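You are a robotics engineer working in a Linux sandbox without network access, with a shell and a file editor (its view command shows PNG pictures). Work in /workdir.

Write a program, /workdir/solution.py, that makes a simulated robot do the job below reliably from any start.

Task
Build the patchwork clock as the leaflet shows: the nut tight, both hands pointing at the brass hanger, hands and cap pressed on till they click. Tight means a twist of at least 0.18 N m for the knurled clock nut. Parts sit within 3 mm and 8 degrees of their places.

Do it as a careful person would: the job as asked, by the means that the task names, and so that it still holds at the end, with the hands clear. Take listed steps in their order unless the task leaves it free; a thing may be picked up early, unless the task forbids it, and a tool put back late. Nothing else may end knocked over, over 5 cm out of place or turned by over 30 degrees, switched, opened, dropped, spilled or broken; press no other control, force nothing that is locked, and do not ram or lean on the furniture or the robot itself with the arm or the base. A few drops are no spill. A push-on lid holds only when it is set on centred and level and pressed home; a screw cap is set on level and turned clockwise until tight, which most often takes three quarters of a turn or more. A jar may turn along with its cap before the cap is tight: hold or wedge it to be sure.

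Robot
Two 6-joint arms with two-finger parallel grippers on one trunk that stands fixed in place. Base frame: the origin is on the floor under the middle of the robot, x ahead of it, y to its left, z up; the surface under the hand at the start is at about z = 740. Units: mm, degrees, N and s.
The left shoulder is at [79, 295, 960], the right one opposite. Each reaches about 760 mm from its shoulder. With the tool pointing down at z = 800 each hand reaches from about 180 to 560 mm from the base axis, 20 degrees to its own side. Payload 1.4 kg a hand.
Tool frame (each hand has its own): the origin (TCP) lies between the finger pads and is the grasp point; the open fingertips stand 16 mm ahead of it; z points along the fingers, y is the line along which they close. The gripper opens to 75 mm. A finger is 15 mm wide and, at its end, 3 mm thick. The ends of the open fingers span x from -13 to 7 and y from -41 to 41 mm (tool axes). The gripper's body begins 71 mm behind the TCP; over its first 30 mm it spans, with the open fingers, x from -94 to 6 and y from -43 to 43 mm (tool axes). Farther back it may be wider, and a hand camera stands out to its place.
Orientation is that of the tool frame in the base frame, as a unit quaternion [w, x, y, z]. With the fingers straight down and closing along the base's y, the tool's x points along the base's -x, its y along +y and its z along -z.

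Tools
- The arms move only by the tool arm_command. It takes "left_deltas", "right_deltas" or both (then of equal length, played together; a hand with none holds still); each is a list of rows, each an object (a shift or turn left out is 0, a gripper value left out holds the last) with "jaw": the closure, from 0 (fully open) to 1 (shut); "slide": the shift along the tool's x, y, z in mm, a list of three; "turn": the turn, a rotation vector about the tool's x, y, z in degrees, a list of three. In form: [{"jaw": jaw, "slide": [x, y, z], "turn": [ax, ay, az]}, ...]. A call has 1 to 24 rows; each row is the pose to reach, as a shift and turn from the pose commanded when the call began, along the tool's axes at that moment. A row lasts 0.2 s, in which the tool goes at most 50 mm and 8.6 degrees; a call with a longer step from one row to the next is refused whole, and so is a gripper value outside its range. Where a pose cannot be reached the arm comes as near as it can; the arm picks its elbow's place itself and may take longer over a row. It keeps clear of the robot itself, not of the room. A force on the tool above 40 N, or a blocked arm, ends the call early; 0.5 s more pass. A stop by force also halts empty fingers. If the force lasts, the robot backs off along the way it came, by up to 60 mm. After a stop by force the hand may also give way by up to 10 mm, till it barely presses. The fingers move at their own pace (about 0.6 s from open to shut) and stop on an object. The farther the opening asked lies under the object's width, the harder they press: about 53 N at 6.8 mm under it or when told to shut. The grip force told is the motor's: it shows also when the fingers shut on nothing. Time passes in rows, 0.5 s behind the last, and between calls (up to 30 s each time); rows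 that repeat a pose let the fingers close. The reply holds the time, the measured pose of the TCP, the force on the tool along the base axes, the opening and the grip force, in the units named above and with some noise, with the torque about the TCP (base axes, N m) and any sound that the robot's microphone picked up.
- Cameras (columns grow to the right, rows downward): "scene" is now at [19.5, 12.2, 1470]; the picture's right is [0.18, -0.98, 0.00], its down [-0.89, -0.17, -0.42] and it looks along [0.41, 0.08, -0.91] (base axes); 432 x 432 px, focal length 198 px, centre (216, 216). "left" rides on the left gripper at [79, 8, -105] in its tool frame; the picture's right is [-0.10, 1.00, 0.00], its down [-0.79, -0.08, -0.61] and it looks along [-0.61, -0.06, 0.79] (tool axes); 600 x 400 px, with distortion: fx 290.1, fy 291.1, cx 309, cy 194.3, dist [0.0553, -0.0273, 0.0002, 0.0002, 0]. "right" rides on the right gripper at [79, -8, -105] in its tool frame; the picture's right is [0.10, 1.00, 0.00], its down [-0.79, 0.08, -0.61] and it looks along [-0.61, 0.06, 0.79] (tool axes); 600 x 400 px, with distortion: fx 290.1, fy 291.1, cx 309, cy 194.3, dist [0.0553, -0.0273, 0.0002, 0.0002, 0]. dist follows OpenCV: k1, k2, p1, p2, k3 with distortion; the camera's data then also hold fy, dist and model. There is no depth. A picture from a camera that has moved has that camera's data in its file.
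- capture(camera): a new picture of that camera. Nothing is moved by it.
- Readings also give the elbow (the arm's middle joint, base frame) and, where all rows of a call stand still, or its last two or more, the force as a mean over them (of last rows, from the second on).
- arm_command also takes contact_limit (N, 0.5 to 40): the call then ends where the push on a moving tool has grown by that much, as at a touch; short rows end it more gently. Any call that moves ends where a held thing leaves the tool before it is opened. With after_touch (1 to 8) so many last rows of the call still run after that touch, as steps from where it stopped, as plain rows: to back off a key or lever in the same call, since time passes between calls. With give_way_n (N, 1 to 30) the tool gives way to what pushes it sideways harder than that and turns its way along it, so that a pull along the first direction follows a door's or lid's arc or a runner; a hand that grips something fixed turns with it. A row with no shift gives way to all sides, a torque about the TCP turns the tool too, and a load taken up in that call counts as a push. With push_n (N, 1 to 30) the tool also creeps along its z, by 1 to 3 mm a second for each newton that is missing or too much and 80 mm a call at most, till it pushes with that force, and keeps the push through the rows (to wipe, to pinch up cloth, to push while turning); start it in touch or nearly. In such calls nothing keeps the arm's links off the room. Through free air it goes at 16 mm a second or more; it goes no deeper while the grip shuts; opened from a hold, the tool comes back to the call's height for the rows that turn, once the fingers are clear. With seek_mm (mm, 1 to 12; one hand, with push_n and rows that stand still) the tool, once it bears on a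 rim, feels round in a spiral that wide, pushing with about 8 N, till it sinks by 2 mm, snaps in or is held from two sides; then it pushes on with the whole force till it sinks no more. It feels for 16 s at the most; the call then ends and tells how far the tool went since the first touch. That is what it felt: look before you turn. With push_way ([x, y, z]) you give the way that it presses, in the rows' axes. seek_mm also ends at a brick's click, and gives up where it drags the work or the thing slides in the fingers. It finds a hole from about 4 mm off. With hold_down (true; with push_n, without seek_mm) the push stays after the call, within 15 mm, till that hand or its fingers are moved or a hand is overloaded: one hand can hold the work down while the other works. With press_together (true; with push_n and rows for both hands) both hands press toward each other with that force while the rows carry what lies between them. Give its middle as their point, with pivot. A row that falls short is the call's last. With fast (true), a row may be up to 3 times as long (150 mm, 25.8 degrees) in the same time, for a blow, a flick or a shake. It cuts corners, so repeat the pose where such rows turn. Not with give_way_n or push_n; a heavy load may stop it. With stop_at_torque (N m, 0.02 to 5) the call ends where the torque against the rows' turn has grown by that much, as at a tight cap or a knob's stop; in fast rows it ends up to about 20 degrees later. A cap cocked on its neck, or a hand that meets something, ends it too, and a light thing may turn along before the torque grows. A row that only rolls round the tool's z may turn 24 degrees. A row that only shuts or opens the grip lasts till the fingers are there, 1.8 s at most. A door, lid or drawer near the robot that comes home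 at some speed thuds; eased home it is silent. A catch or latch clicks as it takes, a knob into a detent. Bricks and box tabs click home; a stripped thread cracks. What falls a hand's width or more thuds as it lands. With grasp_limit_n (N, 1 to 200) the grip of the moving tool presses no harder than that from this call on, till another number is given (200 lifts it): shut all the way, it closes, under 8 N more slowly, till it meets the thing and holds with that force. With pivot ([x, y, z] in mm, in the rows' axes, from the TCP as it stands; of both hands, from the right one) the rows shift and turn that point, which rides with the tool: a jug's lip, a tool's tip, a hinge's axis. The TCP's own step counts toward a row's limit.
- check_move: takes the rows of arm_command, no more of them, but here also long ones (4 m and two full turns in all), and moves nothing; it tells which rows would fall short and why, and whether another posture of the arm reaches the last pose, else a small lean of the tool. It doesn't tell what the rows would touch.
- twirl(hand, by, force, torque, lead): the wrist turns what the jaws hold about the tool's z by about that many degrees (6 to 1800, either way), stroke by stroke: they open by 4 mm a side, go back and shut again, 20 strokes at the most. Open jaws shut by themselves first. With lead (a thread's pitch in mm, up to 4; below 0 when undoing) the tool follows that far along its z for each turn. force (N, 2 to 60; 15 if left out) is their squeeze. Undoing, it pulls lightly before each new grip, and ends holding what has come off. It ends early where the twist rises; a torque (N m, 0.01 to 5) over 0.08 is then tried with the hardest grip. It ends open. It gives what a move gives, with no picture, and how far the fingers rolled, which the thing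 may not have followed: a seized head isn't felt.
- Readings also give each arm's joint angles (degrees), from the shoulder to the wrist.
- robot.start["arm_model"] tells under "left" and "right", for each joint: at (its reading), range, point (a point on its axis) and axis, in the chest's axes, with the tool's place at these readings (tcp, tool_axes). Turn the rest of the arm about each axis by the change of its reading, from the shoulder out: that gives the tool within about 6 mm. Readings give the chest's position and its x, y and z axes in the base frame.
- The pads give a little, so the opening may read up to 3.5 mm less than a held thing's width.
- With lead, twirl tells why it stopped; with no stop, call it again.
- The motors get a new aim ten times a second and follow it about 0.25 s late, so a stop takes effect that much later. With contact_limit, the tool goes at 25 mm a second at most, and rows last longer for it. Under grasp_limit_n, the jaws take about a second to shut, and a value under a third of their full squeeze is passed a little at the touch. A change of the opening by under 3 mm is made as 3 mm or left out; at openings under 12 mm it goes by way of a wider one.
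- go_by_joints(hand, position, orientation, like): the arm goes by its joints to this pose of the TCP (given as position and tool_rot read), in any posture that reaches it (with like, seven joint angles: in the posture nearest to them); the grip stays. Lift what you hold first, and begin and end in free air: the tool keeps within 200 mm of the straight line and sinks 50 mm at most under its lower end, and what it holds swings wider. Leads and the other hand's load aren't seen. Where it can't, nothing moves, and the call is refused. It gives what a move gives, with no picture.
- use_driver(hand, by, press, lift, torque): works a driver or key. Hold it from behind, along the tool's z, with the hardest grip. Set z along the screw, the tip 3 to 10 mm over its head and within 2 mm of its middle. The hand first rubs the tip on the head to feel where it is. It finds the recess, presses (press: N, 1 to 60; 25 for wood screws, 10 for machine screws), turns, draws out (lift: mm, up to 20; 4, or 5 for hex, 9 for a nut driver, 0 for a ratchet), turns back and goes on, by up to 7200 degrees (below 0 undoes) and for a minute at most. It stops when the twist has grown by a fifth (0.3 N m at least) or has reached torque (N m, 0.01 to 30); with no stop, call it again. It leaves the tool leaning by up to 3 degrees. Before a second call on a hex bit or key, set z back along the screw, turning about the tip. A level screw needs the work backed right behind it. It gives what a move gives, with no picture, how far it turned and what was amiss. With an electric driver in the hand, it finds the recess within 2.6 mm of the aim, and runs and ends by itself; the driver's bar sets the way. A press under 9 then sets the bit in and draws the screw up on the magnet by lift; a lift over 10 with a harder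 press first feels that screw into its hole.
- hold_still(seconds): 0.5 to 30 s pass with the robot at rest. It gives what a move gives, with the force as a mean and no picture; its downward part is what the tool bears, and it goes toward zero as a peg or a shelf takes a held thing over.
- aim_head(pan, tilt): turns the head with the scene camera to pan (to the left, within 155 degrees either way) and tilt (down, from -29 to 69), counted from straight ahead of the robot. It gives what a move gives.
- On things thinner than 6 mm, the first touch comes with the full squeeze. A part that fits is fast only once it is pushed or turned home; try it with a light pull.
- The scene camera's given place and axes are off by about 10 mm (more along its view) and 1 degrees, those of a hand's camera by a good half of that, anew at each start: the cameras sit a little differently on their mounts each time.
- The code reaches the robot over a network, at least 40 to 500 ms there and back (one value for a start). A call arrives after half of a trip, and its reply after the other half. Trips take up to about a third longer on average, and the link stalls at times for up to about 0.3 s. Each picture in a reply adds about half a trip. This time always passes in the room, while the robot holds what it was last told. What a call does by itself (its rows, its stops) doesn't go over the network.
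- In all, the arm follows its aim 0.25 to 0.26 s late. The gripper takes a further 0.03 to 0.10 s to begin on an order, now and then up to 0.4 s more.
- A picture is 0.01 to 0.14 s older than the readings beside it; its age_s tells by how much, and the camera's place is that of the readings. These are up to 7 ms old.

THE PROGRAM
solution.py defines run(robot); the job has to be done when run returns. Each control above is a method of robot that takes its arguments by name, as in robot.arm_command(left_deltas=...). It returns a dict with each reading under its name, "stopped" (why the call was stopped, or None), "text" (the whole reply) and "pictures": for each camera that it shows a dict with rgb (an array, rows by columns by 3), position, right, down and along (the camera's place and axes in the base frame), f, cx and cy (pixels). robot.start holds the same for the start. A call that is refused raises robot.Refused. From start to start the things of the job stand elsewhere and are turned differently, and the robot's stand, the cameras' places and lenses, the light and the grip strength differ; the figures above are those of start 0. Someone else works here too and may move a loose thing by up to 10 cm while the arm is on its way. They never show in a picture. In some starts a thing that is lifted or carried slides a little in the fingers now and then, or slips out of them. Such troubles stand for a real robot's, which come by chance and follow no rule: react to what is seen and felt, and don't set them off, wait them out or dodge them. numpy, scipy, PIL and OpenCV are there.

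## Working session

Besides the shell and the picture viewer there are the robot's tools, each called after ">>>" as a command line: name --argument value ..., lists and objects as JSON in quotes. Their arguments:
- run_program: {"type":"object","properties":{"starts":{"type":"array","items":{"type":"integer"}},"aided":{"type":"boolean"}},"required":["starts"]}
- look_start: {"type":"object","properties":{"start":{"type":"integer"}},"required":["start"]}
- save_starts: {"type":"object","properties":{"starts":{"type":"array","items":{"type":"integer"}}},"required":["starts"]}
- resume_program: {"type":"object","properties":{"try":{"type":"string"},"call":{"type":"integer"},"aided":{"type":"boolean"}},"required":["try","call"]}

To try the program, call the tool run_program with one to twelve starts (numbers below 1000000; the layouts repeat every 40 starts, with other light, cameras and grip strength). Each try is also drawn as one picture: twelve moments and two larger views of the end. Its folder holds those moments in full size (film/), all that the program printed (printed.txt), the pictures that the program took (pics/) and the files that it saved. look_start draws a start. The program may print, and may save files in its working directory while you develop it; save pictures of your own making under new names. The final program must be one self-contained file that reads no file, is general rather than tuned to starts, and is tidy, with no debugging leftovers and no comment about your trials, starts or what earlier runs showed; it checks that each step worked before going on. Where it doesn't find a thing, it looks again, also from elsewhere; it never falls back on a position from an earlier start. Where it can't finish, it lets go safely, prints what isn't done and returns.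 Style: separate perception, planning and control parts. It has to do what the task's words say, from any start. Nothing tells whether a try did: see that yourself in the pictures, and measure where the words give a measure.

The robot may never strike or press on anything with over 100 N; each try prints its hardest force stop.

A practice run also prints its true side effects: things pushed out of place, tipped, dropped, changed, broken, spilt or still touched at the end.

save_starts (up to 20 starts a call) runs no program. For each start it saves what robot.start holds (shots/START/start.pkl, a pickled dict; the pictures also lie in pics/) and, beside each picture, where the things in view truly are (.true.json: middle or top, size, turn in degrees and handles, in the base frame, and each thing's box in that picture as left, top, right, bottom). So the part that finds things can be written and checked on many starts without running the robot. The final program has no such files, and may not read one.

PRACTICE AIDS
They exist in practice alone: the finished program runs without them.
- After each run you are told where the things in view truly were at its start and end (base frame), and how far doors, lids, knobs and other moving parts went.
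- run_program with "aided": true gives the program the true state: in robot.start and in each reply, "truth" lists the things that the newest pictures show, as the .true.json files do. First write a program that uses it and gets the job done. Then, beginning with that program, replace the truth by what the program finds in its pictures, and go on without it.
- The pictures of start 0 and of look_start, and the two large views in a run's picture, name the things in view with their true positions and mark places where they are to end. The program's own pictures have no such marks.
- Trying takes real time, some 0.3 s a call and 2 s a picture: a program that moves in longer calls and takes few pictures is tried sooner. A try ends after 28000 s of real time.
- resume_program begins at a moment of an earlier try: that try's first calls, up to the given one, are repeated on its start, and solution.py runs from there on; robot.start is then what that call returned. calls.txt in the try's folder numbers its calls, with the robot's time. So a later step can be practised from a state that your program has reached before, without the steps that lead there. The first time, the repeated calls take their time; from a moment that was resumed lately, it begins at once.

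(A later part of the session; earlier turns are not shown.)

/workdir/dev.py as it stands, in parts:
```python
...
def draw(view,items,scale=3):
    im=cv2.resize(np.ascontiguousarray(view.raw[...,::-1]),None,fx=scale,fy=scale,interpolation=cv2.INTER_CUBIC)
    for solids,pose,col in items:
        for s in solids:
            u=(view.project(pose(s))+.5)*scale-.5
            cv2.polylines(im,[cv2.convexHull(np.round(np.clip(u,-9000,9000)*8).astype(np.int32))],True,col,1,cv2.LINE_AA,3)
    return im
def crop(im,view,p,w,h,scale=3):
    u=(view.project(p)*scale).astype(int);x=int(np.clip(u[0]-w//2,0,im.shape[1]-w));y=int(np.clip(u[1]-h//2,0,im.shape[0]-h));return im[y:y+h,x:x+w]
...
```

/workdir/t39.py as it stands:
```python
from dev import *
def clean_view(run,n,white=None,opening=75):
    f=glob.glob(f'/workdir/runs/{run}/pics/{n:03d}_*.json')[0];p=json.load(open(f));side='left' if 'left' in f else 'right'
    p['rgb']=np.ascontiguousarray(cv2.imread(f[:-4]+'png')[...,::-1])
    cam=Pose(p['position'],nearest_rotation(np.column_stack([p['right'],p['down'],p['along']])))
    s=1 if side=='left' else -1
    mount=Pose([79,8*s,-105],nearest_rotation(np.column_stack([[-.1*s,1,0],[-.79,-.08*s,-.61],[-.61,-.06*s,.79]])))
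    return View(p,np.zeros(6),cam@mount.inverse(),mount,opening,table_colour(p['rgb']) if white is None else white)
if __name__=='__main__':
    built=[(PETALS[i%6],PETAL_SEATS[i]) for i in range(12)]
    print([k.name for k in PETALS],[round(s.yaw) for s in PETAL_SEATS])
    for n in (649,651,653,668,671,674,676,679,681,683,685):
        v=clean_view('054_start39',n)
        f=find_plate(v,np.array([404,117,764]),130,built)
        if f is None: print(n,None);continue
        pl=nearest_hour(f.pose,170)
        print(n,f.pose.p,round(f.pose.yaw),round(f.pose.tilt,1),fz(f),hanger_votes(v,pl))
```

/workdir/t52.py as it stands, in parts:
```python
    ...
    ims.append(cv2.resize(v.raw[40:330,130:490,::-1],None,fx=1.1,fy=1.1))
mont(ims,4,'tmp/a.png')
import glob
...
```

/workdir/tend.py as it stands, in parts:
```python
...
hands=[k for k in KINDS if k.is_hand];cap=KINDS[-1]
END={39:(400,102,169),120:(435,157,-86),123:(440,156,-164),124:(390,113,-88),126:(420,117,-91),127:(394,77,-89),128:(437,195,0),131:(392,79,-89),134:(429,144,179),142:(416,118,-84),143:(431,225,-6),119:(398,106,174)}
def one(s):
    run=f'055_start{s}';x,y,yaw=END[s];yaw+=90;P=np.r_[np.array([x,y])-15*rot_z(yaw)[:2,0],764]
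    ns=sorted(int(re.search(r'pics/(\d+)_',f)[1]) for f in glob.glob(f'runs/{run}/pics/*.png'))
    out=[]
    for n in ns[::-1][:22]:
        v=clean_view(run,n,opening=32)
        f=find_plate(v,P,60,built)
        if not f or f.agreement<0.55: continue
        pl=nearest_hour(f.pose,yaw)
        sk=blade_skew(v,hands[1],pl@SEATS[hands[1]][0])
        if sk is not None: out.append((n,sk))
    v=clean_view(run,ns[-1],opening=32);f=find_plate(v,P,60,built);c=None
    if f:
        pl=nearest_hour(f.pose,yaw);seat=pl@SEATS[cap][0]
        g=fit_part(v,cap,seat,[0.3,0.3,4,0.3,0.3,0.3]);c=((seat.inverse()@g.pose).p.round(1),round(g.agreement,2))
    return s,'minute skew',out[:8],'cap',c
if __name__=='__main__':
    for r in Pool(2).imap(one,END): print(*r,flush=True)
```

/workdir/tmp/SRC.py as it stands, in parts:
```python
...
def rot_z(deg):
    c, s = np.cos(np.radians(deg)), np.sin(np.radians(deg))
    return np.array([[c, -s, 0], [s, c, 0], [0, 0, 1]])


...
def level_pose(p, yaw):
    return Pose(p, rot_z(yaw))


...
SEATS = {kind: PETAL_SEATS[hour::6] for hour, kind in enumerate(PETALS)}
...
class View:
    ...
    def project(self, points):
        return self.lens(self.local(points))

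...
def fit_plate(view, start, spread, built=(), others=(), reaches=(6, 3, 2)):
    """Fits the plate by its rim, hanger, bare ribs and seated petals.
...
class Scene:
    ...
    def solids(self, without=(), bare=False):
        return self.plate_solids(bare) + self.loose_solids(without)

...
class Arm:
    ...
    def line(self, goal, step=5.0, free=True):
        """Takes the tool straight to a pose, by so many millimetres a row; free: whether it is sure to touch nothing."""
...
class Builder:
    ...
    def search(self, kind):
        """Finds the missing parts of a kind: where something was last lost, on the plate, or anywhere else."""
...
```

```bash
cd /workdir && grep -n "raise \(Trouble\|Moved\|Stopped\)" src/*.py | cut -c1-170; sed -n 1,57p src/f_task.py; sed -n 392,447p src/f_task.py
```

```text
src/e_control.py:116:                raise Trouble(f"a move of the {self.side} arm was refused: {refusal}")
src/e_control.py:121:                raise Stopped(f"the {self.side} arm stopped: {reply['stopped']}")
src/e_control.py:125:                raise Trouble(f"the {self.side} arm has touched something")
src/e_control.py:239:        raise Trouble(f"something is in the way of the {self.side} hand")
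src/f_task.py:54:            raise Trouble(f"the {self.kind.name} does not show in the fingers")
src/f_task.py:100:            raise Trouble(f"something is in the way of the {arm.side} arm")
src/f_task.py:138:                raise Trouble(f"the {arm.side} arm can't look over the table")
src/f_task.py:147:            raise Trouble("the plate is nowhere to be seen")
src/f_task.py:248:            raise Trouble(f"the {kind.name} is nowhere to be seen")
src/f_task.py:279:        raise Trouble("the plate is nowhere to be seen")
src/f_task.py:312:        raise Trouble(f"the {kind.name} does not seem to sit in its place")
src/f_task.py:331:            raise Moved(f"the {part.kind.name} is no longer there")
src/f_task.py:336:                raise Moved(f"the {part.kind.name} has moved")
src/f_task.py:341:            raise Moved(f"the {part.kind.name} lies upside down")
src/f_task.py:343:            raise Moved(f"the {part.kind.name} has moved")
src/f_task.py:357:            raise Trouble("the plate is not where it was")
src/f_task.py:389:            raise Trouble(f"the fingers missed the {part.kind.name}")
src/f_task.py:408:                raise Moved(f"the {kind.name} has moved")
src/f_task.py:453:            raise Trouble(f"the {part.kind.name} is out of reach")
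src/f_task.py:520:            raise Trouble(f"the {hold.kind.name} does not go onto its rib")
src/f_task.py:533:            raise Trouble(f"the {kind.name} is out of reach")
src/f_task.py:545:            raise Moved(f"the {kind.name} is no longer there")
src/f_task.py:600:            raise Trouble(f"the {hold.kind.name} does not go down the shaft")
src/f_task.py:641:            raise Trouble(f"the {kind.name} is out of reach")
src/f_task.py:655:            raise Trouble(f"the {kind.name} does not click")
src/f_task.py:677:            raise Trouble("the fingers missed their hold at the shaft")
src/f_task.py:691:            raise Trouble(f"the {kind.name} is out of reach")
src/f_task.py:715:            raise Trouble("the nut is out of reach")
src/f_task.py:732:            raise Trouble("the nut does not go tight")
src/f_task.py:741:            raise Trouble("the plate is out of reach")
src/f_task.py:867:                raise Trouble(f"there is no headway with the {kind.name}")


# ======================================================================== the job


class Hold:
    """A part in the fingers: its pose on the tool, and how surely its height there is known."""

    def __init__(self, arm, part, grip, pose, height_spread):
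        self.arm, self.part, self.kind, self.grip = arm, part, part.kind, grip
        self.pose = self.expected = pose
        self.height_spread, self.width, self.agreement = height_spread, arm.opening, 0.0

    @property
    def is_empty(self):
        return self.arm.opening < 0.55 * self.width

    @property
    def where(self):
        return self.arm.tool @ self.pose

    def tool_for(self, pose):
        return pose @ self.pose.inverse()

    def correct_height(self, error):
        """Takes a height found by touch. The camera can only have erred along its line of sight."""
        sight = self.pose.p - self.arm.mount.p
        self.pose = self.expected = self.pose.shifted(sight * error / (self.arm.tool.R[2] @ sight))
        self.height_spread = 0.25

    def fit(self, view, behind, start, spread, reaches):
        start = view.tool @ start
        closing, up = view.tool.R[:, 1], start.R[:, 2]
        axes = nearest_rotation(np.column_stack([np.cross(closing, up), closing, up]))
        return fit_part(view, self.kind, start, spread, behind, reaches, axes)

    def measure(self, view, behind=()):
        """Refits the part in the fingers, allowing for its having slid; behind: solids that may hide some of it."""
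        def merit(slid):                # a part slides up or down far more readily than sideways
            return slid.agreement - 0.025 * flat_distance(slid.pose.p, view.tool(self.pose.p))

        spin = 0.1 if self.kind.is_round else 4
        fits = [self.fit(view, behind, self.expected @ level_pose([0, 0, 0], yaw),
                         [1.5, 0.6, self.height_spread, 0.7, 1.5, spin], (4, 3, 2))
                for yaw in ((0, -9, 9) if self.kind.is_hand else [0])]
        fit = max(fits, key=lambda f: f.points * f.agreement * (1.2 if f is fits[0] else 1))
        if fit.agreement < max(0.8 * self.agreement, 0.5):
            shifts = [[-5, 0, 0], [5, 0, 0], *np.outer([-8, -4, 0, 4], view.tool.R[2])]
            slid = max((self.fit(view, behind, self.pose.shifted(shift), [1.5, 0.6, 3, 2, 8, 2 * spin], (9, 5, 3, 2))
                        for shift in shifts), key=merit)
            if merit(slid) > fit.agreement + 0.1:
                fit, self.expected, self.height_spread = slid, view.tool.inverse() @ slid.pose, 1.5
        if fit.agreement < 0.35:
            raise Trouble(f"the {self.kind.name} does not show in the fingers")
        self.pose, self.agreement = view.tool.inverse() @ fit.pose, max(fit.agreement, 0.9 * self.agreement)


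        self.hold = Hold(arm, part, grip, held, height_spread)

    def pick(self, part, stance):
        arm, grip, kind = stance.arm, stance.grip, part.kind
        part.pose = stance.pose             # a round part counts as turned the way it is gripped
        self.use(arm)
        self.travel(arm, stance.hover, grip.opening)
        pose = self.sight_part(arm, part)
        tool = pose @ grip.tool
        away = UP - tool.R[:, 1] * tool.R[2, 1]
        rise = np.vstack(kind.at(pose))[:, 2].max() + 6 - tool(PAD_OUTLINE)[:, 2].min()
        arm.line(tool.shifted(away * max(rise, kind.height + 4)), 7)
        spread = [3, 3, kind.depth_spread, 0.3, 0.3, 0.1 if kind.is_round else 3]
        fit = fit_part(arm.look(), kind, pose, spread, self.scene.decoys(kind), (8, 4, 2))
        if fit.visible > 0.5:
            if fit.agreement < (0.45 if part.on_table else 0.25):
                raise Moved(f"the {kind.name} has moved")
            pose = fit.pose
        tool = pose @ grip.tool
        arm.line(tool.shifted(6 * away), 3)
        self.scene.loose.remove(part)
        by_touch = part.on_table and not kind.is_petal
        if by_touch and grip.tips and flat_distance(pose.p, arm.kin.base) < self.STEEP_ARC:
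            arm.line(tool.raised(-2.5), 2, free=False)
        elif by_touch:
            pose = self.straddle(arm, kind, pose, grip)
        elif grip.exact:
            arm.poise(FINGERTIP, tool(FINGERTIP), (-1.0, 1.0), 1.0)
        else:
            arm.poise(FINGERTIP, tool(FINGERTIP), (-1.2, 2.2), 1.5)
        self.take_hold(arm, part, grip, pose, 0.25 if by_touch else 1.0)
        if fit.visible > 0.8 and part.on_table and not by_touch:
            self.hold.measure(arm.look(), self.scene.decoys(kind))
            self.hold.expected = self.hold.pose
        arm.rise(24, 1)

    def release(self, gap=8.0):
        hold, self.hold = self.hold, None
        self.last_seen = hold.where
        hold.arm.relax()
        hold.arm.open(hold.width + gap)
        hold.arm.rise(HOVER)

    def set_down(self, pose, blindly=False):
        """Puts the held part on the table. Unless it was seen to sit well in the fingers, it must be found anew."""
        hold, arm = self.hold, self.hold.arm
        self.travel(arm, hold.tool_for(pose.raised(24)))
        if not blindly:
            hold.measure(arm.look())
        arm.line(hold.tool_for(pose.raised(5 if blindly else 3)))
        arm.sink(hold.pose.p, pose.p[2] - 5)
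        if not blindly:
            self.scene.loose.append(Part(hold.kind, level_pose([*hold.where.p[:2], TABLE_HEIGHT], hold.where.yaw)))
        self.release(12)

    def pull_in(self, part):
```

```bash
cd /workdir && cat > tend2.py <<'EOF'
from tend import *
def pic(s):
    run=f'055_start{s}';x,y,yaw=END[s];yaw+=90;P=np.r_[np.array([x,y])-15*rot_z(yaw)[:2,0],764]
    n=max(int(re.search(r'pics/(\d+)_',f)[1]) for f in glob.glob(f'runs/{run}/pics/*.png'))
    v=clean_view(run,n,opening=32)
    fits=[fit_plate(v,level_pose(P+[a,b,0],yaw),[20,20,20,5,5,5],built,(),(24,12,8,5,3,2,2)) for a in (-12,0,12) for b in (-12,0,12)]
    f=max(fits,key=lambda f:f.points);pl=f.pose
    k=hands[1];seat=pl@SEATS[k][0]
    im=draw(v,[([k.solids[1]],seat,(0,255,0)),(cap.solids,pl@SEATS[cap][0],(255,255,0))],5)
    for a in (-8,8):
        u=(v.project(seat(np.array([[60,0,2],[84,0,2]])@rot_z(a).T))+.5)*5-.5
        cv2.line(im,tuple(u[0].astype(int).tolist()),tuple(u[1].astype(int).tolist()),(255,0,255),2)
    im=cv2.resize(crop(im,v,seat(np.array([35,0,0])),760,760,5),(440,440),interpolation=cv2.INTER_AREA)
    cv2.putText(im,f'{s} ag{f.agreement:.2f}',(3,16),0,.6,(0,0,255),2);return im
if __name__=='__main__':
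    ims=Pool(2).map(pic,sorted(END))
    cv2.imwrite('tmp/a.png',np.vstack([np.hstack(ims[k:k+4]) for k in range(0,12,4)]))
EOF
python tend2.py
```

```text
(no output)
```

View /workdir/tmp/a.png

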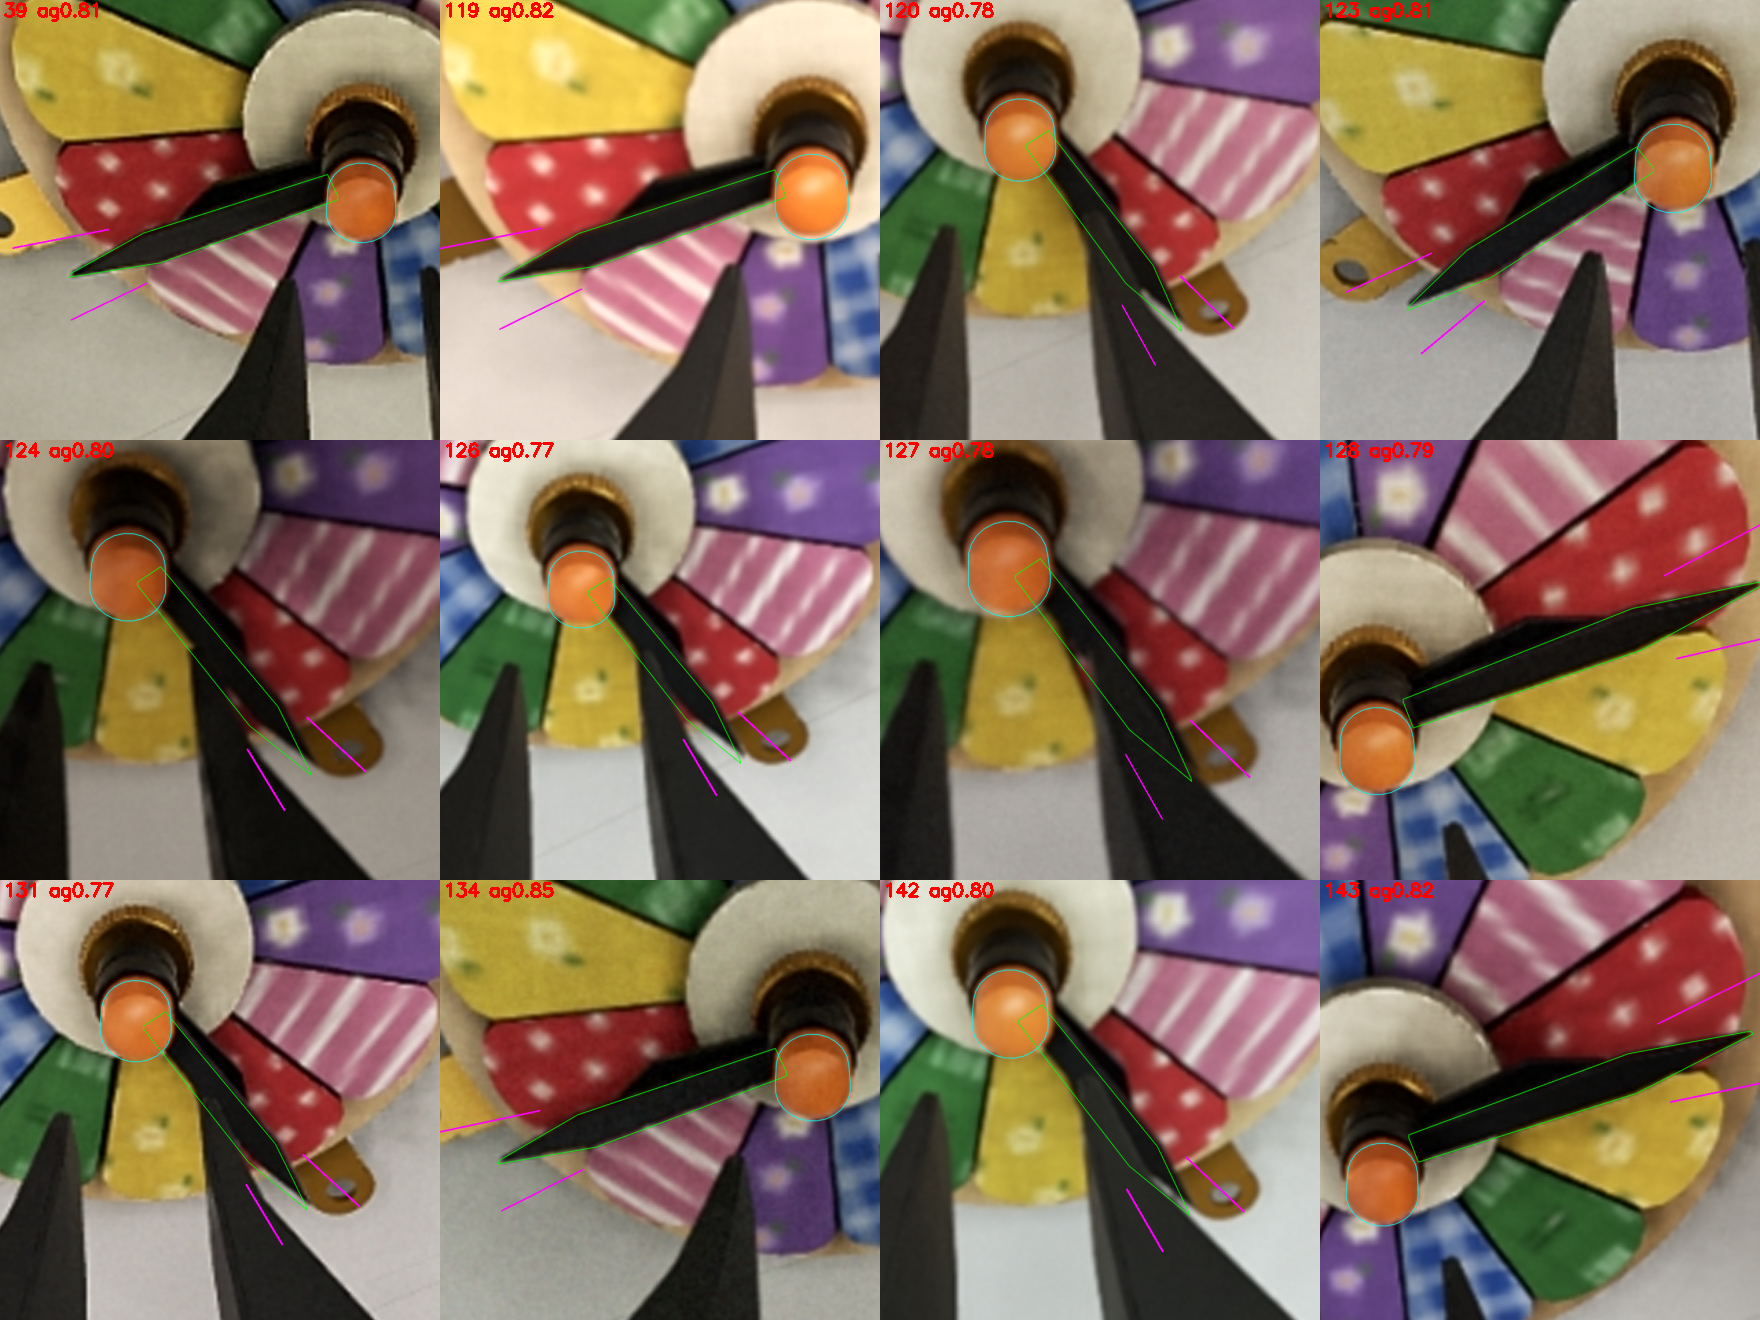

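```bash
cd /workdir && cat > tall.py <<'EOF'
import sys,glob,re,cv2,numpy as np
run,a,b=sys.argv[1],int(sys.argv[2]),int(sys.argv[3])
fs=sorted((int(re.search(r'pics/(\d+)_',f)[1]),f) for f in glob.glob(f'runs/{run}/pics/*.png'))
ims=[]
for n,f in fs:
    if a<=n<=b:
        im=cv2.resize(cv2.imread(f)[:320,100:520],(210,160),interpolation=cv2.INTER_AREA);cv2.putText(im,str(n)+f.split('_')[-1][0],(3,16),0,.55,(0,0,255),2);ims.append(im)
while len(ims)%9: ims.append(ims[0]*0)
cv2.imwrite('tmp/a.png',np.vstack([np.hstack(ims[k:k+9]) for k in range(0,len(ims),9)]))
EOF
python tall.py 055_start119 400 700
```

```text
(no output)
```

View /workdir/tmp/a.png

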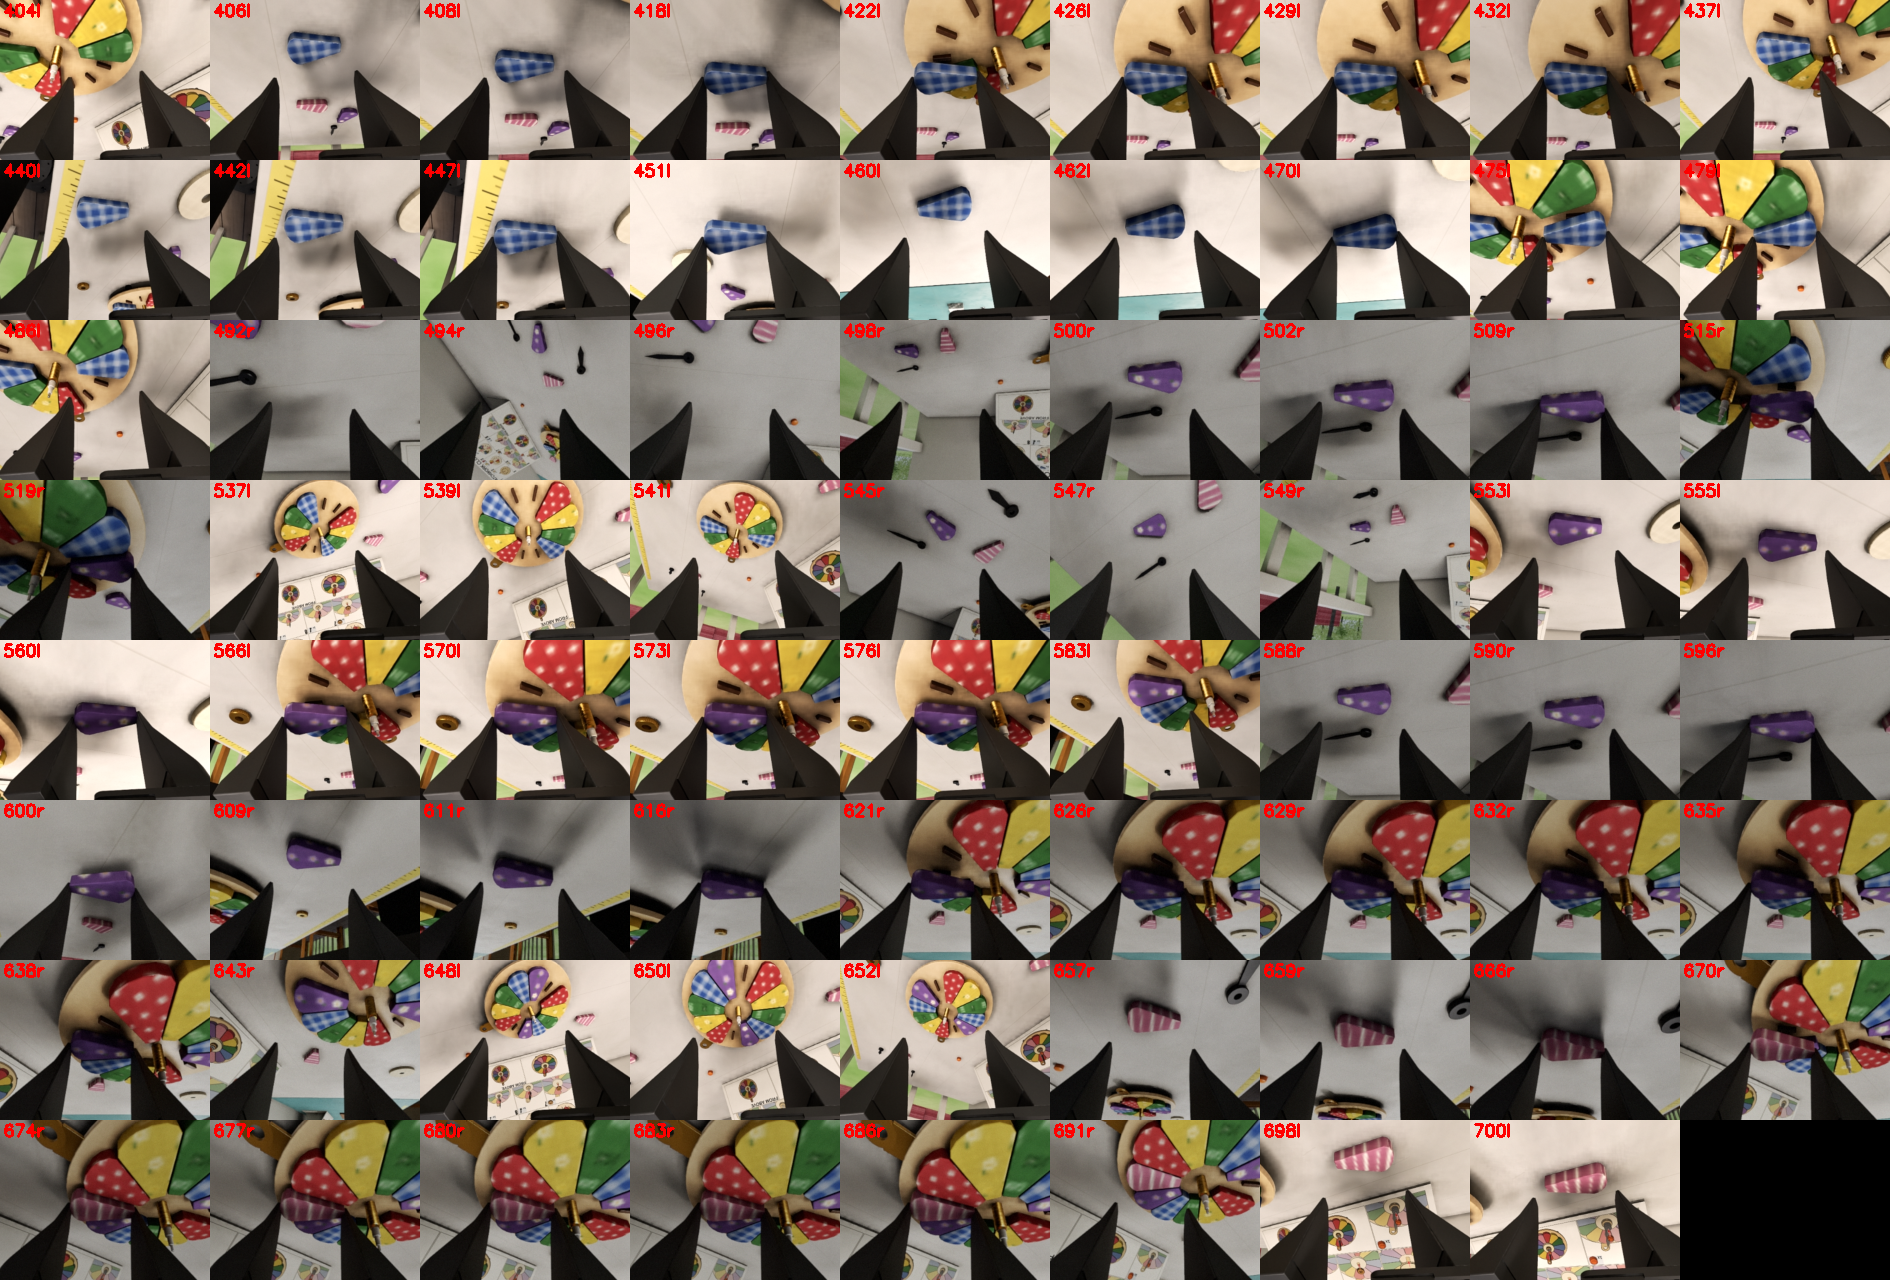

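```bash
cd /workdir && cmp solution.py runs/055_start119/solution.py && echo same; grep -nE "[^.]open\(|pickle|truth|imwrite|imread|DEV|TODO|debug|[Ss]tart [0-9]|trial[s ]|earlier run|sleep" solution.py; head -22 solution.py; grep -n "^# =====" solution.py; grep -n "print(" solution.py; cat runs/055_start*/printed.txt | grep -c "the clock is built"
```

```text
same
784:            trial = nominal.nudged(x[:6])
935:                trial = max([pose] + [pose.nudged(step) for step in steps], key=score)
936:                if trial is pose:
2031:    def open(self, opening):
import itertools

import cv2
import numpy as np
from scipy.optimize import least_squares

# ======================================================================== geometry

UP = np.array([0.0, 0.0, 1.0])
TOOL_DOWN = np.diag([-1.0, 1.0, -1.0])


def rot_x(deg):
    c, s = np.cos(np.radians(deg)), np.sin(np.radians(deg))
    return np.array([[1, 0, 0], [0, c, -s], [0, s, c]])


def rot_y(deg):
    c, s = np.cos(np.radians(deg)), np.sin(np.radians(deg))
    return np.array([[c, 0, s], [0, 1, 0], [-s, 0, c]])


7:# ======================================================================== geometry
222:# ======================================================================== the kit and the gripper
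345:# ======================================================================== perception
1088:# ======================================================================== planning
1728:# ======================================================================== control
2038:# ======================================================================== the job
2159:                print(f"{trouble}; doing without that picture")
2890:            print(f"{trouble}; trying again")
2919:                print(trouble)
2928:        print(f"stopping: {trouble}")
2930:    print(builder.report())
12
```

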